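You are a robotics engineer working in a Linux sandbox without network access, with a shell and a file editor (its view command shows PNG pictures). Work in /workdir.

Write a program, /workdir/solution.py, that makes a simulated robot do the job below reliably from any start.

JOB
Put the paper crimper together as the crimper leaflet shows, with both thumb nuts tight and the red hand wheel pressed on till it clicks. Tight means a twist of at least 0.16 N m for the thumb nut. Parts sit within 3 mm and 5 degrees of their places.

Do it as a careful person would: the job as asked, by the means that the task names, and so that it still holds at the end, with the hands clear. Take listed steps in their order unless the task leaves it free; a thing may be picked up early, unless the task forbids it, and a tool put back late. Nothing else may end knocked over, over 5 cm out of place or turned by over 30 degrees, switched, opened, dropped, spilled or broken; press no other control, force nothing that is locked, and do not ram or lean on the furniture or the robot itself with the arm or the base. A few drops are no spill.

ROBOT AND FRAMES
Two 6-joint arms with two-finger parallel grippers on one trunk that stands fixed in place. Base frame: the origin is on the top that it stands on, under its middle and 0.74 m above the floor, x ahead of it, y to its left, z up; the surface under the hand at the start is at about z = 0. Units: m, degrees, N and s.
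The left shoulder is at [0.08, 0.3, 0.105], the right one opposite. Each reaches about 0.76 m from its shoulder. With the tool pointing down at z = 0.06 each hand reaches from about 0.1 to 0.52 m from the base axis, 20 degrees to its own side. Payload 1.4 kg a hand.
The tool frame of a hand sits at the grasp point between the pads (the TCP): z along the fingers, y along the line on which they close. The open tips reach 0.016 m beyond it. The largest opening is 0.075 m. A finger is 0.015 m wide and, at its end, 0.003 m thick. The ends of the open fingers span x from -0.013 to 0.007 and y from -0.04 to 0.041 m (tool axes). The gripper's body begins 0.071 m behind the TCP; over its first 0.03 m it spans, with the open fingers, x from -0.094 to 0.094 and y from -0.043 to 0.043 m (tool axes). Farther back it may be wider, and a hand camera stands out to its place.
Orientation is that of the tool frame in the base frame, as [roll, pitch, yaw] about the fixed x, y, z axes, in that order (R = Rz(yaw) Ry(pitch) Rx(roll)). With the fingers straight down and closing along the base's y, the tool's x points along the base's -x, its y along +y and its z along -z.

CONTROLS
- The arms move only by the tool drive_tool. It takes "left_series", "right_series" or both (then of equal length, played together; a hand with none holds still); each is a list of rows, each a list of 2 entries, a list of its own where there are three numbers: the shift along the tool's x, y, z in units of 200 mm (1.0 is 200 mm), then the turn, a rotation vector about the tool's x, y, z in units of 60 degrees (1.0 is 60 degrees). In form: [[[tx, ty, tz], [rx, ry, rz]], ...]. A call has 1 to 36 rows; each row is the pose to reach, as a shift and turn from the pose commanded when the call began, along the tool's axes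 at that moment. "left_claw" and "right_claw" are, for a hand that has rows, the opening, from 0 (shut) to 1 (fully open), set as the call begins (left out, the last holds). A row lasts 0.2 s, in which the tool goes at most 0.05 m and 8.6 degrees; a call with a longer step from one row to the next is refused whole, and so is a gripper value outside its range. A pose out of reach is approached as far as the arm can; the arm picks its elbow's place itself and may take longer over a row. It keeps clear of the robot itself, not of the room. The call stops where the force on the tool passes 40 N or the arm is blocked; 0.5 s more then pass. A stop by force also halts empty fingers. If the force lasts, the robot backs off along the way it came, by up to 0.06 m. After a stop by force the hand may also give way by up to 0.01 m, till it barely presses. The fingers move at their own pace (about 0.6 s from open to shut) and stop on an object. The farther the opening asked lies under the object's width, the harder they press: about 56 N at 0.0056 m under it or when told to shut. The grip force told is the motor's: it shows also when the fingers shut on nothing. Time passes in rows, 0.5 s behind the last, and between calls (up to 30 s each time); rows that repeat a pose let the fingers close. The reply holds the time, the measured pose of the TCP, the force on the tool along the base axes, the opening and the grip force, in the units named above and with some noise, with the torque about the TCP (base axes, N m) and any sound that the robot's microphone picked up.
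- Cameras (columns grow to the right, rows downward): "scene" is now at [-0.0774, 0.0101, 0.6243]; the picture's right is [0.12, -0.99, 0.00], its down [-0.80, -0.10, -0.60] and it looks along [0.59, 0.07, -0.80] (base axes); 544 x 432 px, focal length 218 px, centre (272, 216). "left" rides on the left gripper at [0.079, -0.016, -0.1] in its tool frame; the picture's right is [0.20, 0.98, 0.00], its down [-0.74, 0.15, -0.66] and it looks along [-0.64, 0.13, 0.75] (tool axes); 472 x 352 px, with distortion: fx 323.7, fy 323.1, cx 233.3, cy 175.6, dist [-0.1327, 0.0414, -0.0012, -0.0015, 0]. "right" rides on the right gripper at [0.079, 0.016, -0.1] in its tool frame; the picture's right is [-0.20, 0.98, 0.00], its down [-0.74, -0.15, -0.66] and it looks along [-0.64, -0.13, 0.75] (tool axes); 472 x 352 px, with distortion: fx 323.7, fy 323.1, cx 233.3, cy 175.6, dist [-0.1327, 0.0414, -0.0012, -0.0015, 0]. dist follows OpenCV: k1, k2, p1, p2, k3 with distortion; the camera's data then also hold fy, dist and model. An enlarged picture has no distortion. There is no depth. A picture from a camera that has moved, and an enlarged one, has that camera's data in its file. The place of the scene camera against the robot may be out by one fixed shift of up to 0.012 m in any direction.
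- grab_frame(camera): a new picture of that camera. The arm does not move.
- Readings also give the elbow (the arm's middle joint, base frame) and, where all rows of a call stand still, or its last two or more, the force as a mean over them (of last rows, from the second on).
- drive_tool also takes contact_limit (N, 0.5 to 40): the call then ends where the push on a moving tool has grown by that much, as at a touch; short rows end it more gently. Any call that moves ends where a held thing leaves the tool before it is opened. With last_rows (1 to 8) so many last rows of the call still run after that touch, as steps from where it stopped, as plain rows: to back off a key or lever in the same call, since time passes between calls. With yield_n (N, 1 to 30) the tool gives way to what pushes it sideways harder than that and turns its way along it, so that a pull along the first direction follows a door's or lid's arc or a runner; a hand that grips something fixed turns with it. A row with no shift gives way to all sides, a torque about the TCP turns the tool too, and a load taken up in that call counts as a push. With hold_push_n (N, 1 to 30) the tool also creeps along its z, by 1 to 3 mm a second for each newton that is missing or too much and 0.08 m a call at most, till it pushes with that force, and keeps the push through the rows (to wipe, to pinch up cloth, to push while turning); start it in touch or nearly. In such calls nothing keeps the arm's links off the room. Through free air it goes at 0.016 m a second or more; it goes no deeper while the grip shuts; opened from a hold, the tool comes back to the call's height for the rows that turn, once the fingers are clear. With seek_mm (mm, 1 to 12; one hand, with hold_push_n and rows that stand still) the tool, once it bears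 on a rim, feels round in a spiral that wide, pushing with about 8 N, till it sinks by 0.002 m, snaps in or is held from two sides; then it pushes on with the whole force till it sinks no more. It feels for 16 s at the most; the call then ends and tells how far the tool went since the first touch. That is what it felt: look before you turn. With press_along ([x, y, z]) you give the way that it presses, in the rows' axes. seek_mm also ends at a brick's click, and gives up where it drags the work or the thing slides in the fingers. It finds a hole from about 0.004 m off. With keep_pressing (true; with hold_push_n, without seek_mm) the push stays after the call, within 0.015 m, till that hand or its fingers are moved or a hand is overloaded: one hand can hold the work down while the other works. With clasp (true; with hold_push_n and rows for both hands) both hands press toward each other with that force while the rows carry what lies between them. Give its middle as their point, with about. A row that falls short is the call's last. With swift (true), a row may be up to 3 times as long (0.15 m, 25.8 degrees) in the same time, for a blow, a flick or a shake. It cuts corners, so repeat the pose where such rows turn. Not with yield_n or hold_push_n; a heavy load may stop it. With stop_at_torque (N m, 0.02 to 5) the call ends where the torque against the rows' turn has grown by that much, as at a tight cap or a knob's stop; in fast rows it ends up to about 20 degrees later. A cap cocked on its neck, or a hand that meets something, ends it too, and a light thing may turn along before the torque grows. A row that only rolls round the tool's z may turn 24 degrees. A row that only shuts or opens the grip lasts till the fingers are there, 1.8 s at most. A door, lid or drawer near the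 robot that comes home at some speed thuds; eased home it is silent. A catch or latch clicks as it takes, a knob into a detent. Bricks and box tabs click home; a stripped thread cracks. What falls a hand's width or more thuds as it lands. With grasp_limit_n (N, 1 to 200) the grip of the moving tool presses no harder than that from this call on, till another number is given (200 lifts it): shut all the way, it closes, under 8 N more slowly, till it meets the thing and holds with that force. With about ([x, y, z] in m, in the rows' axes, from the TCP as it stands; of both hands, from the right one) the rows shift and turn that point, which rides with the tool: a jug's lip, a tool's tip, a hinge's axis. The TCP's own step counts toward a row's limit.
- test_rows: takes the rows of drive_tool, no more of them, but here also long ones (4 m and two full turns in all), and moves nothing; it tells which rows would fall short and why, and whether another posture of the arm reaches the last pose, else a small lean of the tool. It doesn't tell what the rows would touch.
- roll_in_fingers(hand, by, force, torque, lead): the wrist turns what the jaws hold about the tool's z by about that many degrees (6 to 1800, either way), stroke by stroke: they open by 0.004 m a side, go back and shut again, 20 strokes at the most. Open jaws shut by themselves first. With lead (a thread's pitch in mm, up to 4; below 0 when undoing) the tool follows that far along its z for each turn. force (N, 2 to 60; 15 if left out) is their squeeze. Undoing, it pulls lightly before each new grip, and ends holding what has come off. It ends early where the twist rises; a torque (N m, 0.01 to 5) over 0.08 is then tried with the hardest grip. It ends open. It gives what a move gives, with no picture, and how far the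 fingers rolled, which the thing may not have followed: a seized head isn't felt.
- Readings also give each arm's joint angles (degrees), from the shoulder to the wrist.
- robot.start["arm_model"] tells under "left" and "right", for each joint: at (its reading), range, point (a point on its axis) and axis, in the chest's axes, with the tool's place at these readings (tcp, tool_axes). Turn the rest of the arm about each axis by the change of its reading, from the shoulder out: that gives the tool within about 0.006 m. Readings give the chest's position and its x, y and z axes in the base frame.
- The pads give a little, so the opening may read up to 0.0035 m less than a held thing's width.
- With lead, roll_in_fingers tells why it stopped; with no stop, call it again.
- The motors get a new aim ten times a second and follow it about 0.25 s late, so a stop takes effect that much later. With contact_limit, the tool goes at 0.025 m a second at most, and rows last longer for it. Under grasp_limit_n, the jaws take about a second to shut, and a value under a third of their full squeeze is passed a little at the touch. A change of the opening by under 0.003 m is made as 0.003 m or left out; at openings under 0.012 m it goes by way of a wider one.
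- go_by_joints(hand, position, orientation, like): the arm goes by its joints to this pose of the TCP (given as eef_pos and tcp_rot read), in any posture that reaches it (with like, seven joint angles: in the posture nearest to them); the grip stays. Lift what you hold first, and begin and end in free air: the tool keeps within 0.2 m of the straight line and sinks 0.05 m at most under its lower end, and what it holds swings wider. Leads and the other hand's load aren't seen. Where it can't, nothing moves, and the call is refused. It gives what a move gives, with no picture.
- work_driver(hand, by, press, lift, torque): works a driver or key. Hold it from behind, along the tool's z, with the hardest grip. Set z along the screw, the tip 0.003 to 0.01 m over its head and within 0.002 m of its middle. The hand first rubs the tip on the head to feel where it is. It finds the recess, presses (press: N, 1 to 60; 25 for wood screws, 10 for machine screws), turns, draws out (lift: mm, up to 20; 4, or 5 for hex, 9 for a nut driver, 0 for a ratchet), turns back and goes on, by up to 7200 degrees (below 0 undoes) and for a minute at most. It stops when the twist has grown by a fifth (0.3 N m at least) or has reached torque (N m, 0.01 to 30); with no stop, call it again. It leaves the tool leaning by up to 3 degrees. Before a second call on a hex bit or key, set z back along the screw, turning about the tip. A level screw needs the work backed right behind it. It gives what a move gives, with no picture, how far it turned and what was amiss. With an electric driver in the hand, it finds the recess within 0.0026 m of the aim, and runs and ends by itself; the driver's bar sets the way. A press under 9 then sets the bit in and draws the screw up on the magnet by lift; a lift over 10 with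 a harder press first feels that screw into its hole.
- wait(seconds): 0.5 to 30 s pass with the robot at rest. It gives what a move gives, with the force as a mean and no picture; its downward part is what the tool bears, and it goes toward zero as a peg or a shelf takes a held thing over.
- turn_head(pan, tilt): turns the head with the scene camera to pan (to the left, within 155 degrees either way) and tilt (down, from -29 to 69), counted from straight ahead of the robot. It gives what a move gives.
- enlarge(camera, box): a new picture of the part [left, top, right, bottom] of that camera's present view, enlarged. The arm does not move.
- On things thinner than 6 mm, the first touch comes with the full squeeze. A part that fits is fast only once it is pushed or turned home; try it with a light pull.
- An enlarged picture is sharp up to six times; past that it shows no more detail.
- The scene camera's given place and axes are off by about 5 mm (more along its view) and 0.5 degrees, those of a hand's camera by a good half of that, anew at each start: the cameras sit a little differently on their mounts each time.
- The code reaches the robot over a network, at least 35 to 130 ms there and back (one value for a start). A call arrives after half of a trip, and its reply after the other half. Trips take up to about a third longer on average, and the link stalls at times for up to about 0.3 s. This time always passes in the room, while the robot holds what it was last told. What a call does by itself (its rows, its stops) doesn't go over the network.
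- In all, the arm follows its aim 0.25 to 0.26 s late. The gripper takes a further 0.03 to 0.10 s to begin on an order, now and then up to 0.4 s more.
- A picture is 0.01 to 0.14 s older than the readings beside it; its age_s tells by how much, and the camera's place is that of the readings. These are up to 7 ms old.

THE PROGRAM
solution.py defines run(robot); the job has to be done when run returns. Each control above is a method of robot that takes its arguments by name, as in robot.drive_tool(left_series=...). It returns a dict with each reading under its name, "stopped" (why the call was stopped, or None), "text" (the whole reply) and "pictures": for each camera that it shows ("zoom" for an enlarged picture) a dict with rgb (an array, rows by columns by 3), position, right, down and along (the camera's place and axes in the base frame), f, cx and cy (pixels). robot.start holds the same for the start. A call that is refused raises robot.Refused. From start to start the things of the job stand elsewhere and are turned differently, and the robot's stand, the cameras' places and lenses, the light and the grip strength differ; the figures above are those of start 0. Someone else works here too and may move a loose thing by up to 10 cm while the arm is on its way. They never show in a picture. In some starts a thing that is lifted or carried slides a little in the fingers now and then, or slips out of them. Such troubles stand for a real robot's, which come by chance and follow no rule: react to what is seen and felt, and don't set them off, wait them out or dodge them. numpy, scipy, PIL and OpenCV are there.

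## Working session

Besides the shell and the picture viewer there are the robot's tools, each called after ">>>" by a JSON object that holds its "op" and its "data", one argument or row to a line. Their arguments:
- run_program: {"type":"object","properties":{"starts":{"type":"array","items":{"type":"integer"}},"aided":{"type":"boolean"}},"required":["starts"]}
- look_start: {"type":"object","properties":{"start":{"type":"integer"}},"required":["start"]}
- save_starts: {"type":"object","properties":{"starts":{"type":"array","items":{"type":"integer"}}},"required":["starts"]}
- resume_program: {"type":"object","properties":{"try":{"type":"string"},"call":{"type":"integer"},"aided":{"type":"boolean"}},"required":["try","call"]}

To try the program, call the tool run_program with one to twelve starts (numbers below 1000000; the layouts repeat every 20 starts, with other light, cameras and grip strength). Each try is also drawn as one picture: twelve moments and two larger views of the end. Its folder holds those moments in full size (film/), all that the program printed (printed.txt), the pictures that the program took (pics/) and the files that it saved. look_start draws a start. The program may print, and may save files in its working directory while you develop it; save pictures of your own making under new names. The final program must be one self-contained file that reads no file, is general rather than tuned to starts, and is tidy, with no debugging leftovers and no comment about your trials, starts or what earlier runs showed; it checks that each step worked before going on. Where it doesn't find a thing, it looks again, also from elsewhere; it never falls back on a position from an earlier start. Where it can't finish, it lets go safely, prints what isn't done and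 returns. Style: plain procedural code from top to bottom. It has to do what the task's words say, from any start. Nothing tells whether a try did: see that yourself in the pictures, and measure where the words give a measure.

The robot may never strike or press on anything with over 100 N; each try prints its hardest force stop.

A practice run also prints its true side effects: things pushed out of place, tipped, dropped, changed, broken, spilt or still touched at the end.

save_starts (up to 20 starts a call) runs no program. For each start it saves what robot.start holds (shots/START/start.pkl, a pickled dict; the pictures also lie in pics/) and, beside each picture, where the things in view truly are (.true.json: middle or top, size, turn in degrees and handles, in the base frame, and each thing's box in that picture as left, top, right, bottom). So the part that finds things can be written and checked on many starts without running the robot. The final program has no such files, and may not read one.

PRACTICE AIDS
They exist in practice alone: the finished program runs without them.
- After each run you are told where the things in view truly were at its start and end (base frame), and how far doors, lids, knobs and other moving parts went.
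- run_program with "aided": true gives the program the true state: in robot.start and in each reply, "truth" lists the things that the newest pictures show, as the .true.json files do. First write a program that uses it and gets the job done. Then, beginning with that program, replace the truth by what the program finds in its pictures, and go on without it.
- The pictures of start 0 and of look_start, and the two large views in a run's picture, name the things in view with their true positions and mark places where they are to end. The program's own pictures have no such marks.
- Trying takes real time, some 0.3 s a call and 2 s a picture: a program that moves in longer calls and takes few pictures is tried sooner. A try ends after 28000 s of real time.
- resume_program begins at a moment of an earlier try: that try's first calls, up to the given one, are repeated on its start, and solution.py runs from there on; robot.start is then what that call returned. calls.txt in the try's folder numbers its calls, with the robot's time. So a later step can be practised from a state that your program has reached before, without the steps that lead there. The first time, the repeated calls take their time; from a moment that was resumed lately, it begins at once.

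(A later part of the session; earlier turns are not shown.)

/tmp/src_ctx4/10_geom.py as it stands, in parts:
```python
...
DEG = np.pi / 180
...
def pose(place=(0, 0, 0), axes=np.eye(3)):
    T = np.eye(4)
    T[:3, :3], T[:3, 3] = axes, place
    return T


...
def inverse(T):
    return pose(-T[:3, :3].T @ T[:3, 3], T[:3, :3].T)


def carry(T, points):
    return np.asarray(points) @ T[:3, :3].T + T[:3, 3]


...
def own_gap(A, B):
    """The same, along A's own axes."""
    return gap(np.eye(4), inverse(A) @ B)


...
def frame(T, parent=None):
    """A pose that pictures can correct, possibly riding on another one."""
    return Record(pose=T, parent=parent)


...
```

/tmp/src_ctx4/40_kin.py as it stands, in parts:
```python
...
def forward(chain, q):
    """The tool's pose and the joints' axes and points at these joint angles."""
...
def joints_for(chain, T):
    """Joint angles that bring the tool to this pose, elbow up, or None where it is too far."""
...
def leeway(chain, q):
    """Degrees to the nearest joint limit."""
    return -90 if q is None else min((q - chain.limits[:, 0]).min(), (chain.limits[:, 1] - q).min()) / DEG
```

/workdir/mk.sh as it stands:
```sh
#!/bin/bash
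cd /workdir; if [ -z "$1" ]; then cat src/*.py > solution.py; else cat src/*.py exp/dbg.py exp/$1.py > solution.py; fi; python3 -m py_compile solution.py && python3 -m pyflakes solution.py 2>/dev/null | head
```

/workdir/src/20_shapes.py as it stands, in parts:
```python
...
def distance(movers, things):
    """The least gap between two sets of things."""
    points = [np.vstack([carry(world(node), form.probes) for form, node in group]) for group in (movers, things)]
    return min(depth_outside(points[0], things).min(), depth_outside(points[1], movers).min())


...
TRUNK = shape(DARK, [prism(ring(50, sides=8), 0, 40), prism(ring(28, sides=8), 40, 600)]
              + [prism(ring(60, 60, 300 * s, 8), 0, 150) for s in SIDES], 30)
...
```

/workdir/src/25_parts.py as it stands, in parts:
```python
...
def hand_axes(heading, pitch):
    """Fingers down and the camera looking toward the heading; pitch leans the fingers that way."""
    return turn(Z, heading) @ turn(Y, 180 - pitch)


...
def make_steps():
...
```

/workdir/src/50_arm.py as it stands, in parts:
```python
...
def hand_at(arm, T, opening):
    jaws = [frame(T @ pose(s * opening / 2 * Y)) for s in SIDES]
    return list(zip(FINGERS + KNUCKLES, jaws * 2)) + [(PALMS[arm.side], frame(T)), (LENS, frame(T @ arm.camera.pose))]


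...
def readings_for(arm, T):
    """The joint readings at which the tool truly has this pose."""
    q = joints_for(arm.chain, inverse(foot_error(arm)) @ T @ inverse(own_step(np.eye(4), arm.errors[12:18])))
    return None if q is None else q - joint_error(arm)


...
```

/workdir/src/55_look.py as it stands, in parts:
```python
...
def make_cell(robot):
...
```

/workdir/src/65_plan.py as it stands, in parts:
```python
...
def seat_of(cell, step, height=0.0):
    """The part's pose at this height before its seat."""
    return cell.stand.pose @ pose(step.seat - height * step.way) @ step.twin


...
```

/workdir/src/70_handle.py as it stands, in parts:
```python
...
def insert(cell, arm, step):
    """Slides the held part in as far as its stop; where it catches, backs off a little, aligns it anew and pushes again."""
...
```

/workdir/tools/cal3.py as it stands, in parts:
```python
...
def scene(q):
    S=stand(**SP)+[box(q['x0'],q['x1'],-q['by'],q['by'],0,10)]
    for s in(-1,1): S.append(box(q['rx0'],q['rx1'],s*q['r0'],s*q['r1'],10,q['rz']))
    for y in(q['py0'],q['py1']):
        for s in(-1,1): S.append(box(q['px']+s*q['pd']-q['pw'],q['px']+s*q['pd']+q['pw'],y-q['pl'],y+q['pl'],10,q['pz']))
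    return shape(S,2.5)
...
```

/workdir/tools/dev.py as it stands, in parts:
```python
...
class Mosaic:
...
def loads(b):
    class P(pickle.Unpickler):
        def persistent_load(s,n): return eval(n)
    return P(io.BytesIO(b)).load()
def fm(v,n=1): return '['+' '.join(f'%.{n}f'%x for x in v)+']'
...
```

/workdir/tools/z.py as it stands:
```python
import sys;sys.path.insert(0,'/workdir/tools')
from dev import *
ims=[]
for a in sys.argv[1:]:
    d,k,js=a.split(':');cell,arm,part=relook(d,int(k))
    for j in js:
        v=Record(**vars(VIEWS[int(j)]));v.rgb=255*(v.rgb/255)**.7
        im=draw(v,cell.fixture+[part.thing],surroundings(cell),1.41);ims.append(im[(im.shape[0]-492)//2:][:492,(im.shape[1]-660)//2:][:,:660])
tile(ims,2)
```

View /workdir/view/a.png

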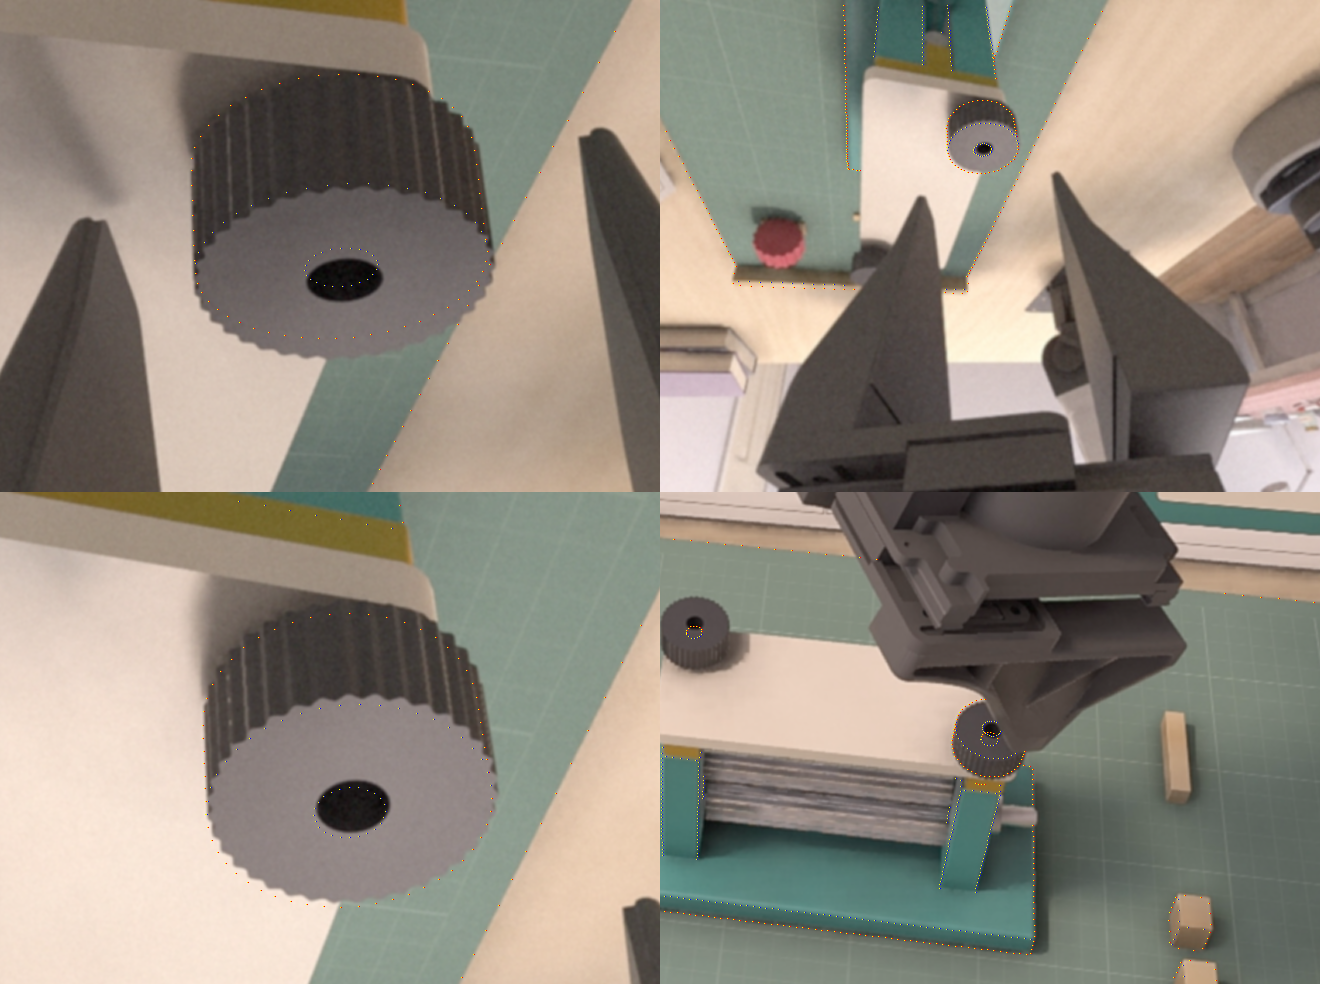

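```bash
cd /workdir; awk '/kept s2/,0' runs/026_start12/log.txt | grep -v '^   n' | cut -c1-175 | head -90; head -24 runs/026_start12/log.txt | grep -E 'search|hunt'; grep -A2 '^truly' runs/026_start12/printed.txt | head; python3 - <<'EOF'
import json,glob
for t in json.load(open(glob.glob('/workdir/shots/12/pics/*scene.true.json')[0]))['things']: print(t['name'],t['centre'],t.get('yaw'),t.get('tilt'))
EOF
```

```text
== kept s2 at call 175
> choose c177 left pressure block stage[-11 200 31 11 0 0] left c12.0 w46 -173/-25>-90/54 op 16 16 from [-121 -113 7 73 -64 -64] cpu10
 L21 c181 press ok sup 0.98/124 0.96/124 0.00/0 0.99/167 dT [0.7 -0.6 -0.0 0.1 0.0 -0.2] dP [-0.2 -0.3 -0.3 -0.5 -0.0 -1.1] at [-121.3 -113.1 6.9 73.0 -62.9 -64.8]
   s [-0.7 2.8 -32.0] short [-0.3 1.6 -4.7 0.9 0.3 0.0] F [-1 -3 0] w 62.6
 L22 c185 press ok sup 0.99/124 1.00/124 0.00/0 0.99/114 dT [0.3 -0.1 -0.3 0.1 0.0 -0.0] dP [-0.2 0.1 0.1 -0.3 -0.2 -0.6] at [-121.4 -112.8 7.0 73.1 -62.5 -65.5]
   s [-0.6 1.8 -18.2] short [0.3 0.6 -1.8 0.3 -0.0 0.2] F [0 1 0] w 62.6
 L23 c189 press ok sup 0.98/124 0.99/124 0.00/0 1.00/82 dT [-0.2 -0.4 -0.1 -0.0 0.0 -0.1] dP [-0.2 0.3 -0.0 -0.4 -0.1 -1.1] at [-121.4 -112.7 7.3 73.5 -61.7 -66.5]
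   ! 194 drive_tool stopped in row 10 (left hand): the held thing left the tool; the commanded pose is now the measured one []
   s [0.0 0.0 40.0] short [-0.3 -1.5 3.4 -0.7 -0.1 0.1] F [-0 -2 -1] w 2.4
> take c194 False cpu2
> search c200 hand wheel False [127 192 30 0 -0 23] cpu2
> search c200 pressure block False [-121 -112 44 -63 -74 73] cpu0
> choose c200 left pressure block stage[-10 200 17 29 111 111] left c18.6 w46 5/15>-120/15 op 16 16 from [-133 36 7 72 -66 -66] cpu16
 L24 c205 press FAIL sup 0.06/230 0.04/230 0.05/132 0.73/423 dT [0.0 0.0 0.0 0.0 0.0 0.0] dP [0.0 0.0 0.0 0.0 0.0 0.0] at [-132.6 35.9 7.3 71.5 -65.7 -65.7]
> locate_hand c206 True cpu0
> search c208 pressure block True [-174 93 7 72 -65 -65] cpu2
 L25 c211 press ok sup 0.97/252 0.98/252 0.94/213 0.77/417 dT [0.5 -0.1 -0.1 -0.0 0.0 0.1] dP [0.3 -0.1 -0.4 0.1 0.0 0.1] at [-174.2 93.2 7.2 72.0 -65.1 -64.8]
> take c211 False cpu4
> search c214 pressure block True [-148 -110 5 -137 116 0] cpu2
> choose c214 left pressure block stage[-131 120 21 9 9 90] right c13.2 w46 6/45>180/-34 op 16 16 from [-175 93 7 72 -65 -65] cpu9
 L26 c219 press ok sup 0.99/211 0.99/211 0.00/0 0.73/614 dT [-2.0 -0.8 -0.6 0.4 -0.3 0.1] dP [-0.4 -0.7 -0.6 -0.3 0.7 -0.5] at [-174.9 93.7 6.4 72.5 -64.1 -64.7]
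   s [1.1 0.8 -26.5] short [1.4 -1.2 -1.5 0.0 0.4 -0.2] F [-0 0 1] w 61.9
 L27 c223 press ok sup 1.00/146 1.00/146 0.00/0 0.73/565 dT [0.8 -0.6 -0.3 -0.2 0.1 -0.0] dP [0.1 -0.1 1.6 0.2 -0.4 0.3] at [-177.0 92.8 6.3 72.3 -64.5 -64.6]
   s [-1.0 -0.8 -15.4] short [-0.8 0.8 -0.1 0.7 0.0 -0.1] F [-1 1 2] w 61.9
 L28 c227 press ok sup 0.99/146 1.00/146 0.00/0 0.76/549 dT [-0.2 -0.4 -2.4 -0.1 -0.2 0.0] dP [0.2 -2.4 -0.2 -0.0 -0.7 0.3] at [-177.3 91.6 3.9 71.9 -64.9 -64.7]
   s [0.0 0.0 40.0] short [0.4 1.5 7.2 1.2 0.1 -0.1] F [0 2 -2] w 45.6
> take c229 True cpu3
 L29 c234 press ok sup 0.98/133 1.00/139 0.00/0 0.91/80 dT [0.7 1.8 2.1 0.3 -0.1 -0.0] dP [-0.1 0.0 0.2 -1.0 -0.0 -0.3] at [-144.4 147.7 232.5 49.3 -25.7 48.4]
   s [11.5 -23.9 -198.2] short [9.3 19.7 -279.9 -78.1 -11.4 62.9] F [-0 -9 -9] w 45.6
 L30 c239 press ok sup 0.95/133 1.00/139 0.00/0 0.00/0 dT [0.0 0.0 0.0 0.0 0.0 0.0] dP [-0.0 -0.1 0.0 -0.5 -0.0 0.2] at [-139.9 105.7 316.7 69.8 -43.4 18.8]
   s [9.3 19.7 -287.9] short [19.4 -35.4 -206.8 -55.0 -6.5 43.0] F [1 -8 -5] w 45.2
 L31 c245 press ok sup 0.99/134 1.00/134 0.00/0 0.89/54 dT [-0.2 0.8 0.9 0.2 0.0 0.1] dP [0.1 -1.0 0.0 -0.7 0.0 -0.2] at [-151.5 160.3 234.3 53.4 -30.4 44.1]
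   s [18.8 -36.3 -214.0] short [13.2 -13.9 -256.2 -66.7 -7.7 52.6] F [0 -2 -3] w 45.2
   ! 248 drive_tool None ['heard: thud']
   s [0.0 0.0 40.0] short [34.8 78.8 -10.1 -26.4 -3.1 20.3] F [-2 8 7] w 62.2
 L32 c252 press FAIL sup 0.21/146 0.19/146 0.00/0 0.00/0 dT [0.0 0.0 0.0 0.0 0.0 0.0] dP [0.0 0.0 0.0 0.0 0.0 0.0] at [-145.0 138.7 277.4 61.7 -37.9 32.4]
> locate_hand c253 False cpu0
> search c254 pressure block False [-145 139 277 62 -38 32] cpu0
> lay_down c254 True cpu5
> search c256 pressure block False [-145 139 277 62 -38 32] cpu0
> choose c256 left pressure block NONE cpu2
> search c260 pressure block False [-145 139 277 62 -38 32] cpu0
> choose c260 left pressure block NONE cpu3
> search c264 pressure block False [-141 141 277 61 -38 31] cpu0
> locate_hand c266 True cpu0
> search c267 pressure block False [-141 141 277 61 -38 31] cpu0
> locate_hand c271 False cpu0
> search c272 pressure block False [-141 141 277 61 -38 31] cpu0
> travel FAILED right [-35 -427 150 36 161 -5]
> locate_hand c274 True cpu0
> search c276 pressure block True [-148 -111 5 117 137 0] cpu2
> hunt c277 None cpu9
> choose c277 left pressure block NONE cpu7
>>> left pressure block False c277 real 328
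> travel FAILED right [-35 -427 150 36 161 -5]
> search c11 driving roller True [-42 199 25 -0 0 0] cpu6
> search c12 idler roller True [22 196 24 -0 0 -0] cpu3
> search c13 bridge plate True [57 -186 23 -0 -0 -0] cpu3
> search c14 hand wheel True [99 186 30 -0 0 -0] cpu1
> search c15 pressure block True [-133 36 7 71 -66 -66] cpu2
> search c16 pressure block True [-122 -113 7 73 -64 -64] cpu1
> search c17 thumb nut True [139 -35 17 0 0 0] cpu1
> search c20 thumb nut False [-47 270 23 1 -127 -127] cpu1
> search c38 thumb nut True [76 -57 17 0 0 0] cpu1
> hunt c39 None cpu2
> search c42 thumb nut True [-30 264 30 1 98 150] cpu1
driving roller [0.265, 0.19, 0.024] 10.0 90
idler roller [0.327, 0.196, 0.024] -8.0 90
pressure block [0.192, -0.113, 0.007] -172.0 90
pressure block [0.18, 0.037, 0.007] -176.0 90
bridge plate [0.363, -0.186, 0.023] -90.0 0
thumb nut [0.445, -0.035, 0.017] -111.0 0
hand wheel [0.404, 0.186, 0.03] -180.0 90
crimper stand [0.305, 0.0, 0.064] -90.0 0
crimper project board [0.337, 0.0, 0.014] -90.0 0
crimper leaflet [0.58, 0.012, 0.133] -90.0 0
purple scrapbook album [0.617, 0.575, 0.048] -95.0 0
grey scrapbook album [0.617, 0.575, 0.016] -87.0 0
red twine spool [0.677, -0.53, 0.04] 90.0 0
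green twine spool [0.637, -0.61, 0.04] 90.0 0
```

```bash
cd /workdir; grep -v '^   n' runs/026_start4/log.txt | awk '/kept s1/,0' | sed -n '18,40p' | cut -c1-175; cat > /tmp/t.py <<'EOF'
import sys;sys.path.insert(0,'/workdir/tools')
from dev import *
for d,k in (('026_start1',50),('026_start1',51),('026_start1',52),('026_start12',28),('026_start12',29),('026_start12',30)):
    st,pics=pickle.load(open(f'/workdir/runs/{d}/L{k:03d}.pkl','rb'));cell,arm,part,points,a=loads(st)
    print(d,k,arm.name,'q',fm(arm.q/DEG),'cmd',fm(joints_for(arm.chain,arm.command)/DEG),'err',fm(arm.errors[:6]/DEG))
    if d=='026_start1' and k>50:
        step=make_steps()[1];step.twin=part.twins[1]
        for tw in part.twins:
            step.twin=tw;G=seat_of(cell,step,step.entry+0.016)@inverse(part.frame.pose);q=readings_for(arm,G);print('  goal',fm(q/DEG) if q is not None else None)
print(arm.chain.limits.T/DEG)
EOF
python3 /tmp/t.py
```

```text
   s [0.0 0.0 44.9] short [-0.1 0.6 1.1 0.1 0.1 0.0] F [-1 1 -2] w 43.4
 L30 c242 idler ok sup 0.85/105 0.86/105 0.95/112 0.94/856 dT [-0.1 0.2 -0.4 0.1 0.1 0.0] dP [1.2 -0.5 2.0 -3.3 0.1 2.9] at [-1.3 0.5 74.6 0.1 5.1 -176.9]
> check_seat c242 False cpu1
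> choose c244 idler roller direct left c3.2 w27 -87/22>-90/25 op 16 16 from [-2 1 75 0 5 -177] cpu0
 L31 c248 idler ok sup 0.91/112 0.88/111 0.92/110 0.94/892 dT [-0.3 -0.7 -0.2 0.1 0.0 -0.1] dP [1.6 -0.4 2.0 -0.3 0.1 -0.4] at [-2.9 0.7 76.6 0.2 5.5 -177.3]
   s [-0.1 0.4 -24.0] short [-0.1 0.6 1.2 0.3 0.0 -0.1] F [-2 1 -1] w 43.4
 L32 c252 idler ok sup 0.71/149 0.73/149 0.84/109 0.83/917 dT [-0.1 0.6 0.4 0.1 -0.0 -0.0] dP [-0.2 -1.8 -0.7 -5.8 -0.1 1.9] at [-2.8 2.5 76.0 -0.1 14.3 -174.8]
   s [-0.1 0.9 -13.6] short [0.2 0.5 -0.5 0.2 0.1 0.1] F [-2 1 -2] w 43.4
 L33 c256 idler ok sup 0.82/159 0.83/159 0.81/102 0.88/858 dT [-0.4 0.4 0.1 0.1 0.0 0.0] dP [0.9 -0.4 3.2 -0.2 -0.0 0.1] at [-3.6 2.4 79.3 -0.1 14.6 -174.7]
   s [0.0 0.0 40.0] short [0.6 -1.1 2.8 -0.5 -0.2 0.7] F [-2 2 -3] w 26.4
> take c259 True cpu2
 L34 c264 idler ok sup 0.87/150 0.87/150 0.60/149 0.86/1125 dT [1.5 -1.0 -0.8 0.4 0.2 0.2] dP [0.3 4.3 -1.8 5.2 0.0 0.8] at [67.1 -101.6 112.4 -14.1 -12.4 -27.4]
   s [-63.0 97.2 -1.9] short [-34.7 66.6 5.1 12.9 6.8 26.2] F [-0 1 -3] w 26.4
 L35 c274 idler ok sup 0.95/141 0.91/131 0.97/146 0.81/937 dT [-0.2 0.3 -1.0 0.1 0.2 0.0] dP [-1.2 0.1 -3.6 5.1 -0.1 -1.5] at [37.4 -65.8 112.5 -5.1 -11.3 -28.7]
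   s [-32.6 63.5 -1.6] short [-18.7 45.9 0.6 8.9 5.0 25.8] F [-2 2 -3] w 26.4
 L36 c284 idler ok sup 0.94/141 0.92/144 0.96/162 0.78/659 dT [1.3 1.3 -0.5 0.1 0.0 0.2] dP [0.1 -0.0 0.2 0.2 0.0 0.0] at [29.2 -43.0 111.3 -7.1 -6.6 -25.8]
   s [-25.8 40.6 -0.7] short [-21.8 44.5 1.0 9.0 5.4 25.5] F [1 0 -3] w 26.4
 L37 c294 idler ok sup 0.95/141 0.92/144 0.93/164 0.77/661 dT [0.6 0.4 -0.4 0.0 -0.0 0.1] dP [0.0 -0.1 0.2 -0.0 0.0 0.1] at [29.4 -46.0 116.6 -8.4 -6.7 -25.3]
   s [-26.1 43.2 -6.0] short [-22.1 45.4 -4.1 9.4 5.6 25.4] F [-0 -1 -3] w 26.4
 L38 c304 idler ok sup 0.97/141 0.94/144 0.93/165 0.78/647 dT [0.4 0.2 -0.1 0.0 -0.0 0.1] dP [-0.0 0.1 -0.1 -0.0 -0.0 0.0] at [28.8 -45.9 115.2 -8.5 -6.7 -25.4]
   s [-25.5 43.2 -4.7] short [-19.9 41.2 0.5 8.4 4.9 25.3] F [2 -3 -1] w 26.4
 L39 c314 idler ok sup 0.93/141 0.92/144 0.94/164 0.79/631 dT [-0.9 -0.3 -0.0 0.0 0.0 -0.1] dP [0.1 -0.0 0.1 -0.0 0.0 0.1] at [26.1 -44.7 113.4 -7.9 -6.2 -25.6]
   s [-22.9 42.1 -2.8] short [-21.0 46.8 -5.9 9.4 5.9 25.5] F [-3 2 -3] w 26.4
026_start1 50 left q [50.6 18.8 90.7 52.8 79.1 -39.4] cmd [50.5 18.4 90.9 52.4 79.2 -39.3] err [-0.1 1.6 0.1 -0.5 -2.5 3.2]
026_start1 51 left q [54.2 45.7 41.7 86.4 106.0 115.9] cmd [54.2 44.0 40.7 85.6 106.1 116.1] err [-0.2 1.6 0.1 -0.5 -2.5 3.2]
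  goal [54.4 44.4 40.8 114.7 106.3 142.5]
  goal [48.4 15.5 85.3 59.8 75.1 -42.7]
026_start1 52 left q [53.9 38.5 49.9 86.2 106.7 116.1] cmd [54.0 37.6 49.7 85.1 106.8 116.1] err [-0.1 1.4 0.2 -0.4 -2.5 3.2]
  goal [53.3 38.9 48.9 108.3 104.2 141.1]
  goal [49.4 17.8 80.9 64.6 77.8 -42.2]
026_start12 28 right q [94.7 28.7 94.8 52.0 134.3 88.3] cmd [94.9 28.5 95.1 51.4 134.3 88.3] err [-0.0 0.6 0.1 2.4 -0.5 0.2]
026_start12 29 right q [93.8 41.6 27.0 87.5 126.2 -37.7] cmd [94.3 37.0 76.7 64.8 123.6 -85.2] err [-0.0 0.8 -0.1 2.5 -0.6 0.3]
026_start12 30 right q [93.9 30.4 26.0 87.7 134.5 -9.9] cmd [94.3 37.9 81.5 58.8 122.2 -86.0] err [-0.0 0.8 0.2 2.2 -0.5 0.2]
[[-148.  -88.    2.  -88.    2. -118.]
 [ 173.  118.  175.   88.  178.  118.]]
```

```bash
cd /workdir; grep -l 'left the tool' runs/*/log.txt runs/*/printed.txt 2>/dev/null; grep -B12 -A6 'left the tool' runs/025_start0/log.txt | cut -c1-170 | head -40; grep -E '^>|^   !' runs/025_start12/log.txt | tail -22 | cut -c1-150; grep -E '^   !' runs/026_start4/log.txt runs/026_start1/log.txt | cut -c1-150 | head -20
```

```text
runs/025_start0/log.txt
runs/026_start0/log.txt
runs/026_start12/log.txt
runs/015_start18/printed.txt
runs/027_start0/printed.txt
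>>> idler roller True c176 real 124
== kept s2 at call 176
> choose c178 left pressure block direct right c3.1 w14 93/20>0/20 op 16 16 from [-75 -66 29 -0 -0 -87] cpu1
 L23 c183 press ok sup 1.00/235 0.93/235 0.97/206 0.96/514 dT [-2.2 0.7 0.6 -0.2 -0.1 0.2] dP [0.2 0.2 -0.5 2.5 0.8 0.1] at [-74.6 -66.1 28.8 2.6 -1.2 -87.3]
   s [2.8 0.5 -26.0] short [0.2 -1.6 -2.1 -0.3 0.2 -0.4] F [2 0 0] w 29.5
 L24 c187 press ok sup 0.98/234 0.89/239 0.90/123 0.91/437 dT [0.1 -0.6 -0.1 -0.1 -0.1 -0.1] dP [-0.1 -0.2 -0.2 -0.5 0.0 -0.1] at [-74.9 -65.9 28.5 2.2 -0.8 -87.4]
   s [-0.0 -0.9 -16.3] short [0.0 -0.3 0.5 0.3 -0.1 -0.1] F [1 0 -0] w 29.5
 L25 c191 press ok sup 1.00/225 0.86/225 0.63/41 0.91/378 dT [-0.0 -1.0 -0.3 -0.0 0.0 -0.2] dP [-0.1 0.1 -0.4 3.4 0.0 0.2] at [-74.7 -65.8 28.2 4.9 -3.4 -87.2]
   n [-0.8 0.5 -0.1 3.2 -0.3 -1.3] got [-1.2 -1.3 -0.6 1.8 -0.6 -1.0] dq [0.9 -1.6 1.3 -1.7 1.2 0.1]
   n [0.3 1.8 0.4 1.4 0.4 -0.3] got [-0.7 0.7 0.2 0.2 0.5 -0.6] dq [0.7 0.0 -0.1 0.1 0.7 0.0]
   s [0.0 0.0 40.0] short [1.1 0.8 1.7 0.4 -0.4 -0.0] F [0 0 -1] w 13.0
> take c195 True cpu4
   ! 196 drive_tool stopped in row 10 (right hand): the held thing left the tool; the commanded pose is now the measured one []
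> travel FAILED right [-3 55 152 -0 160 0]
> insert c196 False cpu0
   s [0.0 0.0 28.0] short [-0.1 0.1 0.5 -0.0 0.3 -0.8] F [-2 -2 -2] w 30.0
 L26 c201 press FAIL sup 0.32/235 0.30/235 0.21/220 0.93/762 dT [0.0 0.0 0.0 0.0 0.0 0.0] dP [0.0 0.0 0.0 0.0 0.0 0.0] at [-48.0 -25.2 107.8 -3.2 4.2 53.2]
   s [0.0 0.0 15.0] short [-0.7 -1.2 -0.3 -0.1 0.2 -0.1] F [-0 -1 -2] w 30.0
 L27 c205 press FAIL sup 0.30/231 0.28/231 0.22/244 0.92/763 dT [0.0 0.0 0.0 0.0 0.0 0.0] dP [0.0 0.0 0.0 0.0 0.0 0.0] at [-48.0 -25.2 107.8 -3.2 4.2 53.2]
> choose c305 left pressure block stage[-11 200 17 88 24 24] left c19.3 w46 -60/16>-60/15 op 16 16 from [-11 200 16 -30 109 -110] cpu18
> take c319 True cpu2
> lay_down c337 True cpu2
> choose c339 left pressure block stage[-11 200 17 88 24 24] left c19.3 w46 -60/16>-60/15 op 16 16 from [-11 200 16 -30 109 -110] cpu11
> take c353 True cpu2
> lay_down c371 True cpu2
> choose c373 left pressure block stage[-11 200 17 88 24 24] left c19.3 w46 -58/16>-60/15 op 16 16 from [-11 199 16 -31 108 -109] cpu11
> take c387 True cpu2
> lay_down c405 True cpu2
> choose c407 left pressure block stage[-11 200 17 88 24 24] left c19.3 w46 -60/16>-60/15 op 16 16 from [-11 200 16 -30 109 -110] cpu11
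> take c421 True cpu1
> lay_down c439 True cpu3
> choose c441 left pressure block stage[-11 200 17 88 24 24] left c19.3 w46 -60/15>-60/15 op 16 16 from [-11 199 16 -30 110 -110] cpu15
> take c455 True cpu2
> lay_down c473 True cpu2
> choose c475 left pressure block stage[-11 200 17 88 24 24] left c19.3 w46 -59/16>-60/15 op 16 16 from [-11 199 16 -30 109 -110] cpu12
> take c489 True cpu1
> lay_down c507 True cpu2
> choose c509 left pressure block stage[-11 200 17 88 24 24] left c19.3 w46 -60/16>-60/15 op 16 16 from [-11 200 16 -30 109 -110] cpu13
> take c523 True cpu2
> lay_down c541 True cpu2
>>> left pressure block False c541 real 740
runs/026_start4/log.txt:   ! 1569 drive_tool stopped in row 13 (left hand): the force on the tool passed its limit at 48 N (the readings are from afte
runs/026_start4/log.txt:   ! 1570 drive_tool stopped in row 4 (left hand): the force on the tool passed its limit at 59 N (the readings are from after
runs/026_start4/log.txt:   ! 1571 drive_tool stopped in row 5 (left hand): the force on the tool passed its limit at 42 N (the readings are from after
runs/026_start4/log.txt:   ! 1572 drive_tool stopped in row 6 (left hand): the force on the tool passed its limit at 45 N (the readings are from after
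runs/026_start4/log.txt:   ! 1573 drive_tool stopped in row 7 (left hand): the force on the tool passed its limit at 40 N (the readings are from after
runs/026_start4/log.txt:   ! 1574 drive_tool stopped in row 7 (left hand): the force on the tool passed its limit at 40 N (the readings are from after
runs/026_start4/log.txt:   ! 1575 drive_tool stopped in row 6 (left hand): the force on the tool passed its limit at 40 N (the readings are from after
runs/026_start1/log.txt:   ! 1222 drive_tool stopped in row 9 (left hand): the torque grew by the amount asked; the commanded pose is now the measured
runs/026_start1/log.txt:   ! 1306 drive_tool stopped in row 12 (right hand): the torque grew by the amount asked; the commanded pose is now the measur
```

```bash
cd /workdir; python3 tools/z.py 026_start12:23:01 026_start12:28:01
```

```text
start12 23 press ok 0.98/124 0.99/124 0.00/0 1.00/82 dT [-0.3 -0.4 -0.1 -0.0 0.0 -0.1] dP [-0.2 0.3 -0.0 -0.5 -0.1 -1.0] at [-121.4 -112.7 7.3 73.4 -61.7 -66.5]
start12 28 press ok 0.99/146 1.00/146 0.00/0 0.76/554 dT [-0.2 -0.4 -2.5 -0.1 -0.2 0.0] dP [0.2 -2.6 -0.2 0.0 -0.7 0.3] at [-177.3 91.6 3.8 72.0 -64.9 -64.6]
```

View /workdir/view/a.png

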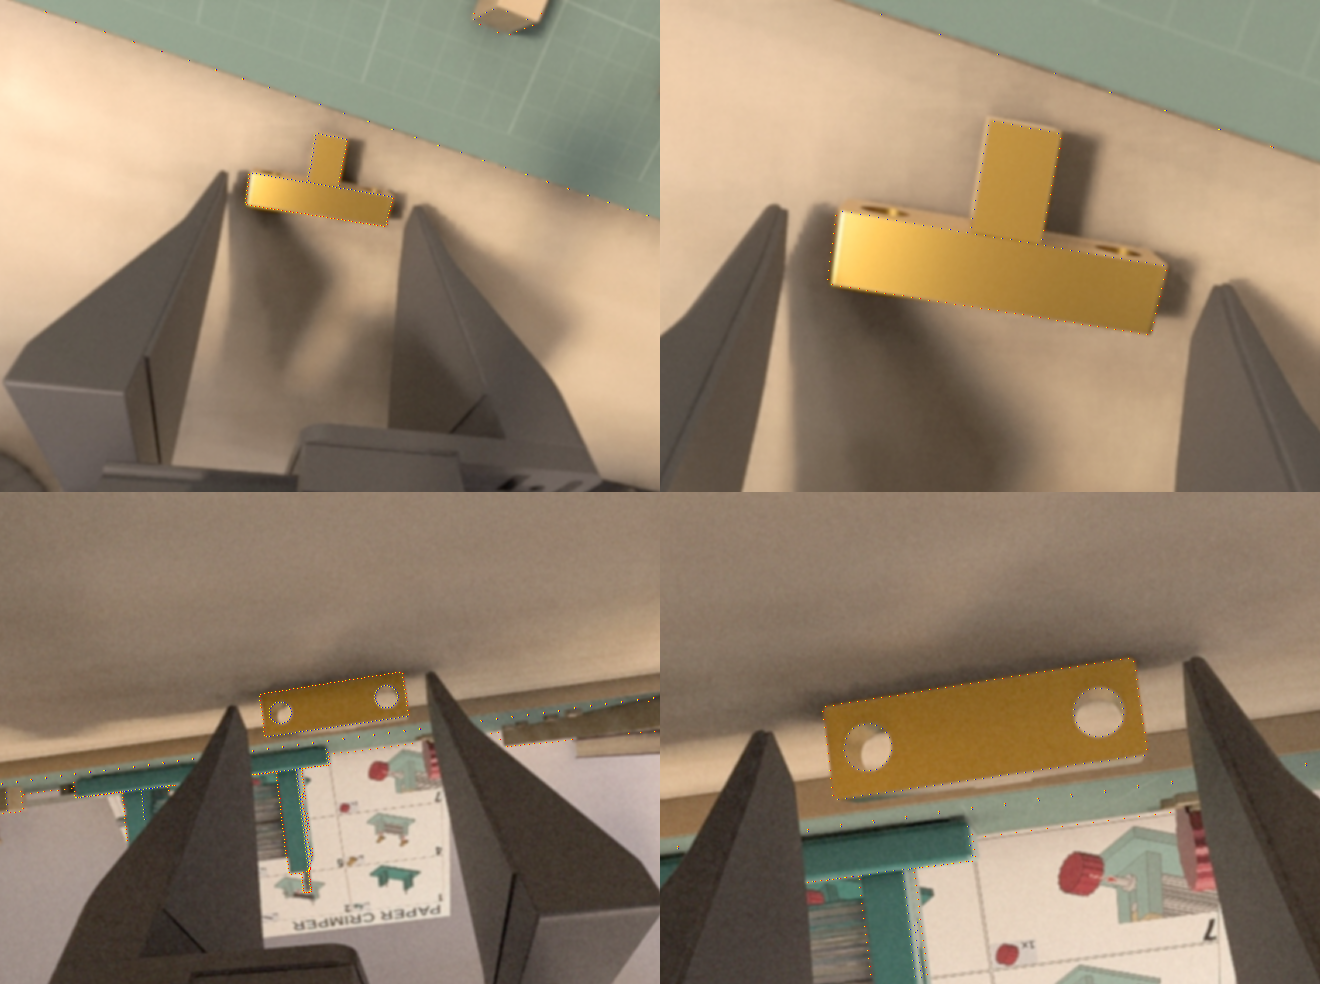

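```bash
cd /workdir; cat tools/plan_test.py tools/find_test.py; ls runs | grep 010_
```

```text
import sys;sys.path.insert(0,'/workdir/tools')
from dev import *
cell0,_,_,_=loads(open('/workdir/runs/013_start18/s0.pkl','rb').read())
def test(n):
    m=Mosaic(n);cell=m.cell;cell.room.insert(0,(CHOCKS,cell.stand));cell.stand.parent=None
    for a in cell.arms: a.errors[6:9]=np.r_[cell.stand.pose[:2,3],0]-np.r_[[t for t in m.truth if t['name']=='crimper stand'][0]['centre'][:2],0]
    survey(cell,cell.parts);o=''
    for step in make_steps()[:4]:
        parts=[p for p in cell.parts if p.name==step.name and p.known and not p.placed]
        for k in range(4):
            t=time.time();way=choose(cell,step,parts)
            if not way: o+='\n  %d %s NONE %d'%(n,step.label,len(parts));break
            A=world(way.part.frame)@way.take.twin@way.grip.pose;B=way.goal@way.put.twin@way.grip.pose
            hp=lambda T:'%.0f/%.0f'%(np.arctan2(-T[0,1],T[1,1])/DEG,np.arctan2(-T[2,0],-T[2,2])/DEG)
            o+='\n  %d %-12s %s c%.1f w%.0f %s>%s op %.0f %.0f t%.0f'%(n,step.label[:12],way.arm.name[0],way.cost,way.grip.width*1e3,hp(A),hp(B),(way.take.opening-way.grip.width)*1e3,(way.put.opening-way.grip.width)*1e3,time.time()-t)
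            way.part.frame.pose=way.goal
            if way.direct: way.part.placed=True;break
            o+=' stage '+fm(carry(inverse(cell.stand.pose),way.goal[:3,3])*1e3,0)
    return o
if __name__=='__main__':
    from multiprocessing import Pool
    print(''.join(Pool(2).map(test,[int(a) for a in sys.argv[1:]])))
import sys;sys.path.insert(0,'/workdir/tools')
from dev import *
def test(n):
    m=Mosaic(n);cell=m.cell;cell.room.insert(0,(CHOCKS,cell.stand));cell.stand.parent=None;t=time.time()
    survey(cell,cell.parts);s=[t for t in m.truth if t['name']=='crimper stand'][0]['centre'];o='%d t%.0f'%(n,time.time()-t)
    for p in cell.parts:
        if not p.known: o+=' | %s MISSING'%p.name;continue
        W=inverse(cell.stand.pose)@p.frame.pose;c=carry(W,(p.form.corners.min(0)+p.form.corners.max(0))/2)
        t=min([t for t in m.truth if t['name']==p.name],key=lambda t:np.linalg.norm(np.array(t['centre'])-[s[0],s[1],0]-c))
        o+=' | %s %s t%.0f/%d'%(p.name[-3:],fm((c-np.array(t['centre'])+[s[0],s[1],0])*1e3,0),angle(W[:3,2],Z),t['tilt']) 
    return o+'\n'
if __name__=='__main__':
    from multiprocessing import Pool
    print(''.join(Pool(2).map(test,[1,4,6,10,12,13,14,15,16,18])))
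010_start1
010_start10
010_start12
010_start13
010_start14
010_start15
010_start16
010_start18
010_start4
010_start6
```

```bash
cd /workdir; cat > exp/e16.py <<'EOF'
def run(robot):
    cell=make_cell(robot);rng=np.random.default_rng(1);out=[];t=time.time()
    arm=cell.arms[1]
    while len(out)<260:
        T=pose((rng.uniform(.06,.3),rng.uniform(-.25,.2),rng.uniform(.02,.16)),hand_axes(rng.uniform(-180,180),rng.uniform(-50,65)))
        q=joints_for(arm.chain,T)
        if leeway(arm.chain,q)<4: continue
        mid=q.copy();mid[1]-=25*DEG
        path=[arm.q+(mid-arm.q)*s for s in (.25,.5,.75,1)]+[q]
        steps=[own_gap(arm.command,forward(arm.chain,p)[0]) for p in path]
        try: r=robot.test_rows(right_series=[[list(s[:3]/.2),list(s[3:]/DEG/60)] for s in steps])
        except robot.Refused as e: print('ref',e);out.append(None);continue
        if len(out)<2: print({k:v for k,v in r.items() if k!='pictures'})
        out.append((T,q,r['text']))
    pickle.dump((out,arm.chain,arm.camera.pose),open('tr.pkl','wb'));print(time.time()-t)
EOF
./mk.sh e16
```

```text
(no output)
```

>>> {"op": "run_program", "data": {
  "starts": [0]
}}

```text
start 0: the program ran to its end; ended at 11 s after 260 calls; force stops 0; side effects: none; picture: runs/030_start0/film.png
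truly, at the start (base frame, m): driving roller middle [0.265, 0.14, 0.024], turned 10.0 degrees; idler roller middle [0.327, 0.146, 0.024], turned -5.0 degrees; pressure block middle [0.225, -0.196, 0.023], turned -56.0 degrees; pressure block middle [0.231, -0.116, 0.023], turned 3.0 degrees; bridge plate middle [0.363, -0.236, 0.023], turned -90.0 degrees; thumb nut middle [0.446, -0.154, 0.017], turned -83.0 degrees; thumb nut middle [0.392, -0.035, 0.017], turned -144.0 degrees; hand wheel middle [0.404, 0.136, 0.03], turned -180.0 degrees; crimper project board middle [0.337, -0.05, 0.014], turned -90.0 degrees; crimper stand middle [0.305, -0.05, 0.064], turned -90.0 degrees; crimper leaflet middle [0.589, -0.053, 0.133], turned -87.0 degrees; purple scrapbook album middle [0.617, 0.525, 0.048], turned -95.0 degrees; grey scrapbook album middle [0.617, 0.525, 0.016], turned -87.0 degrees; red twine spool middle [0.677, -0.58, 0.04], turned 90.0 degrees; green twine spool middle [0.637, -0.66, 0.04], turned 90.0 degrees
truly, at the end (base frame, m): driving roller middle [0.265, 0.14, 0.024], turned 10.0 degrees; idler roller middle [0.327, 0.146, 0.024], turned -5.0 degrees; pressure block middle [0.225, -0.196, 0.023], turned -56.0 degrees; pressure block middle [0.231, -0.116, 0.023], turned 3.0 degrees; bridge plate middle [0.363, -0.236, 0.023], turned -90.0 degrees; thumb nut middle [0.446, -0.154, 0.017], turned -83.0 degrees; thumb nut middle [0.392, -0.035, 0.017], turned -144.0 degrees; hand wheel middle [0.404, 0.136, 0.03], turned -180.0 degrees; crimper project board middle [0.337, -0.05, 0.014], turned -90.0 degrees; crimper stand middle [0.305, -0.05, 0.064], turned -90.0 degrees; crimper leaflet middle [0.589, -0.053, 0.133], turned -87.0 degrees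; purple scrapbook album middle [0.617, 0.525, 0.048], turned -95.0 degrees; grey scrapbook album middle [0.617, 0.525, 0.016], turned -87.0 degrees; red twine spool middle [0.677, -0.58, 0.04], turned 90.0 degrees; green twine spool middle [0.637, -0.66, 0.04], turned 90.0 degrees
{'stopped': None, 'text': 'every row is in reach', 'every row is in reach': ''}
{'stopped': None, 'text': 'every row is in reach', 'every row is in reach': ''}
56.81669092178345
```

```bash
cd /workdir; cat > /tmp/t.py <<'EOF'
import sys;sys.path.insert(0,'/workdir/tools')
from dev import *
import collections,re
out,chain,cam=pickle.load(open('/workdir/runs/030_start0/tr.pkl','rb'))
print(collections.Counter(re.sub(r'[\d.]+','#',o[2]) for o in out if o).most_common(6))
arm=Record(side=-1,camera=frame(cam));TR=[(TRUNK,frame(np.eye(4)))]
rows=[]
for o in out:
    if not o: continue
    T,q,text=o;_,ax,P=forward(chain,q)
    seg=lambda a,b:np.linalg.norm((a+np.linspace(0,1,30)[:,None]*(b-a))[:,:2],axis=1).min()*1e3
    rows.append((seg(P[2],P[3]),seg(P[3],P[5]),seg(P[1],P[2]),distance(hand_at(arm,T,.075),TR)*1e3,text,q,T))
bad=[r for r in rows if 'every' not in r[4]]
print(len(bad))
for r in sorted(bad,key=lambda r:-min(r[0],r[1],r[3]+60))[:14]: print('%.0f %.0f %.0f hand %.0f'%r[:4],fm(r[5]/DEG,0),fm(r[6][:3,3]*1e3,0),r[4][:150])
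print()
for r in sorted([r for r in rows if 'every' in r[4]],key=lambda r:min(r[0],r[1],r[3]+60))[:10]: print('%.0f %.0f %.0f hand %.0f'%r[:4],fm(r[5]/DEG,0),fm(r[6][:3,3]*1e3,0))
print(chain.points,chain.wrist)
q=np.array([94.3,37.0,76.7,64.8,123.6,-85.2])*DEG;T,ax,P=forward(chain,q);print(P,T[:3,3],seg(P[2],P[3]),seg(P[3],P[5]),distance(hand_at(arm,T,.045),TR))
EOF
python3 /tmp/t.py
```

```text
[('every row is in reach', 208), ("right hand would fall short: row #, # (row #: the arm would meet the robot's body; short by # m and # degrees; no clear posture reaches the last pose from here)", 9), ("right hand would fall short: row #, # (row #: the arm would meet the robot's body; short by # m and # degrees; no clear posture reaches the last pose from here; it does with the tool turned by [-#, #, #] degrees about the base axes)", 5), ('right hand would fall short: row # (row #: joint # at its end (# is at the shoulder); short by # m and # degrees; another posture of the arm reaches the last pose)', 5), ('right hand would fall short: row #, # (row #: joint # at its end (# is at the shoulder); short by # m and # degrees; another posture of the arm reaches the last pose)', 5), ("right hand would fall short: row # (row #: the arm would meet the robot's body; short by # m and # degrees; no clear posture reaches the last pose from here; it does with the tool turned by [-#, #, -#] degrees about the base axes)", 3)]
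52
122 130 227 hand 49 [78 15 108 57 90 -106] [172 22 35] right hand would fall short: row 4, 5 (row 4: joint 4 at its end (1 is at the shoulder); short by 0.071 m and 193.0 degrees; another posture of the ar
110 110 286 hand 42 [89 -11 134 55 125 -92] [193 -86 94] right hand would fall short: row 5 (row 5: joint 6 at its end (1 is at the shoulder); short by 0.027 m and 112.0 degrees; another posture of the arm r
121 144 197 hand 36 [78 23 86 75 77 -106] [141 63 78] right hand would fall short: row 4, 5 (row 4: joint 4 at its end (1 is at the shoulder); short by 0.103 m and 244.0 degrees; another posture of the ar
118 118 287 hand 26 [79 -1 120 61 90 -105] [152 -44 60] right hand would fall short: row 4, 5 (row 4: joint 6 at its end (1 is at the shoulder); short by 0.03 m and 102.0 degrees; another posture of the arm
114 215 134 hand 23 [79 47 57 64 111 59] [177 182 40] right hand would fall short: row 5 (row 5: the arm would meet the other arm; short by 0.018 m and 2.0 degrees; no clear posture reaches the last pose 
112 112 286 hand 12 [113 -6 141 58 109 -55] [88 -143 28] right hand would fall short: row 5 (row 5: the arm would meet the robot's body; short by 0.017 m and 9.0 degrees; no clear posture reaches the last po
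292 292 292 hand 11 [29 12 138 68 66 28] [92 -185 34] right hand would fall short: row 5 (row 5: the arm would meet the robot's body; short by 0.042 m and 25.0 degrees; no clear posture reaches the last p
66 109 177 hand 38 [89 26 73 76 105 -109] [152 118 145] right hand would fall short: row 4 (row 4: joint 4 at its end (1 is at the shoulder); short by 0.136 m and 291.0 degrees; another posture of the arm r
108 219 124 hand 3 [81 51 46 69 76 -43] [133 200 57] right hand would fall short: row 5 (row 5: the arm would meet the other arm; short by 0.091 m and 13.0 degrees; no clear posture reaches the last pose
61 61 268 hand 7 [99 4 134 70 100 -18] [85 -196 37] right hand would fall short: row 4, 5 (row 4: the arm would meet the robot's body; short by 0.008 m and 3.0 degrees; no clear posture reaches the last
165 165 288 hand 1 [125 -10 153 61 129 -54] [127 -164 52] right hand would fall short: row 4, 5 (row 4: the arm would meet the robot's body; short by 0.006 m and 6.0 degrees; no clear posture reaches the last
203 153 287 hand 0 [81 -37 146 38 85 -7] [84 -91 70] right hand would fall short: row 4, 5 (row 4: the arm would meet the robot's body; short by 0.013 m and 4.0 degrees; no clear posture reaches the last
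87 82 252 hand -2 [86 8 129 -15 88 -2] [88 145 62] right hand would fall short: row 5 (row 5: the arm would meet the robot's body; short by 0.013 m and 2.0 degrees; no clear posture reaches the last po
174 145 290 hand -3 [67 -2 135 30 38 -69] [71 -2 41] right hand would fall short: row 5 (row 5: the arm would meet the robot's body; short by 0.026 m and 6.0 degrees; no clear posture reaches the last po

22 22 252 hand -23 [97 7 102 75 121 -83] [147 -1 150]
89 102 220 hand -24 [84 16 83 67 100 34] [99 63 136]
109 43 286 hand -24 [104 -15 133 17 143 38] [98 31 135]
37 115 148 hand 40 [94 32 70 68 136 76] [116 147 118]
88 84 286 hand -22 [88 -7 109 78 81 -90] [84 -58 128]
43 61 209 hand -10 [93 17 98 66 111 -85] [141 41 92]
137 102 288 hand -8 [78 -12 122 26 60 -27] [66 53 149]
161 163 266 hand -8 [70 6 116 56 97 76] [138 -25 44]
52 147 124 hand 44 [91 40 71 69 147 90] [164 142 74]
284 263 298 hand -7 [36 -47 138 79 59 -71] [111 -201 104]
[[ 0.06 -0.3   0.06]
 [ 0.08 -0.3   0.1 ]
 [ 0.2  -0.3   0.34]
 [ 0.45 -0.3   0.36]
 [ 0.48 -0.3   0.29]
 [ 0.44 -0.3   0.25]] [ 0.45 -0.3   0.29]
[[ 0.06 -0.3   0.06]
 [ 0.06 -0.28  0.1 ]
 [ 0.05 -0.12  0.32]
 [ 0.03  0.13  0.27]
 [ 0.02  0.17  0.2 ]
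 [ 0.05  0.13  0.17]] [0.16 0.14 0.08] 37.37120256278047 129.2265358167075 0.050546462159847844
```

```bash
cd /workdir; cat >> /tmp/t.py <<'EOF'
print('-----')
L=[]
for r in rows:
    T,ax,P=forward(chain,r[5]);pts=np.vstack([P[2:],T[:3,3],carry(T,[[0.079,0,-0.1],[-0.094,0,-0.08],[-0.044,0,-0.2]])])
    d=np.linalg.norm(pts[:,:2]-[0.06,0.3],axis=1).min();L.append((d,'other' in r[4],'body' in r[4],r[3],r[6][:3,3],np.linalg.norm(pts[:,:2],axis=1).min(),np.linalg.norm(pts[:,:2]-[0.06,-0.3],axis=1).min()))
print('other',[round(l[0]*1e3) for l in L if l[1]]);print('ok',sorted(round(l[0]*1e3) for l in L if not l[1])[:25])
print('body',sorted((round(l[3]),round(l[5]*1e3),round(l[6]*1e3),*np.round(l[4]*1e3).astype(int).tolist()) for l in L if l[2])[-14:])
T,ax,P=forward(chain,q);print(np.linalg.norm(P[2:,:2]-[0.06,0.3],axis=1))
EOF
python3 /tmp/t.py | awk '/-----/,0'
```

```text
-----
other [62, 157, 209, 232, 216, 192, 131, 350, 313, 216, 169, 267, 254]
ok [89, 94, 113, 115, 116, 119, 120, 122, 130, 141, 141, 143, 144, 150, 157, 162, 164, 165, 167, 174, 182, 184, 187, 191, 191]
body [(-18, 212, 36, 146, -153, 30), (-14, 203, 107, 148, -201, 48), (-10, 47, 125, 161, 48, 29), (-10, 281, 61, 191, -210, 77), (-9, 144, 87, 123, -120, 34), (-7, 203, 64, 146, -184, 94), (-6, 32, 67, 131, -36, 55), (-3, 71, 13, 71, -2, 41), (-2, 84, 56, 88, 145, 62), (0, 102, 91, 84, -91, 70), (1, 162, 25, 127, -164, 52), (7, 60, 38, 85, -196, 37), (11, 206, 73, 92, -185, 34), (12, 95, 9, 88, -143, 28)]
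[0.42 0.18 0.14 0.17]
```

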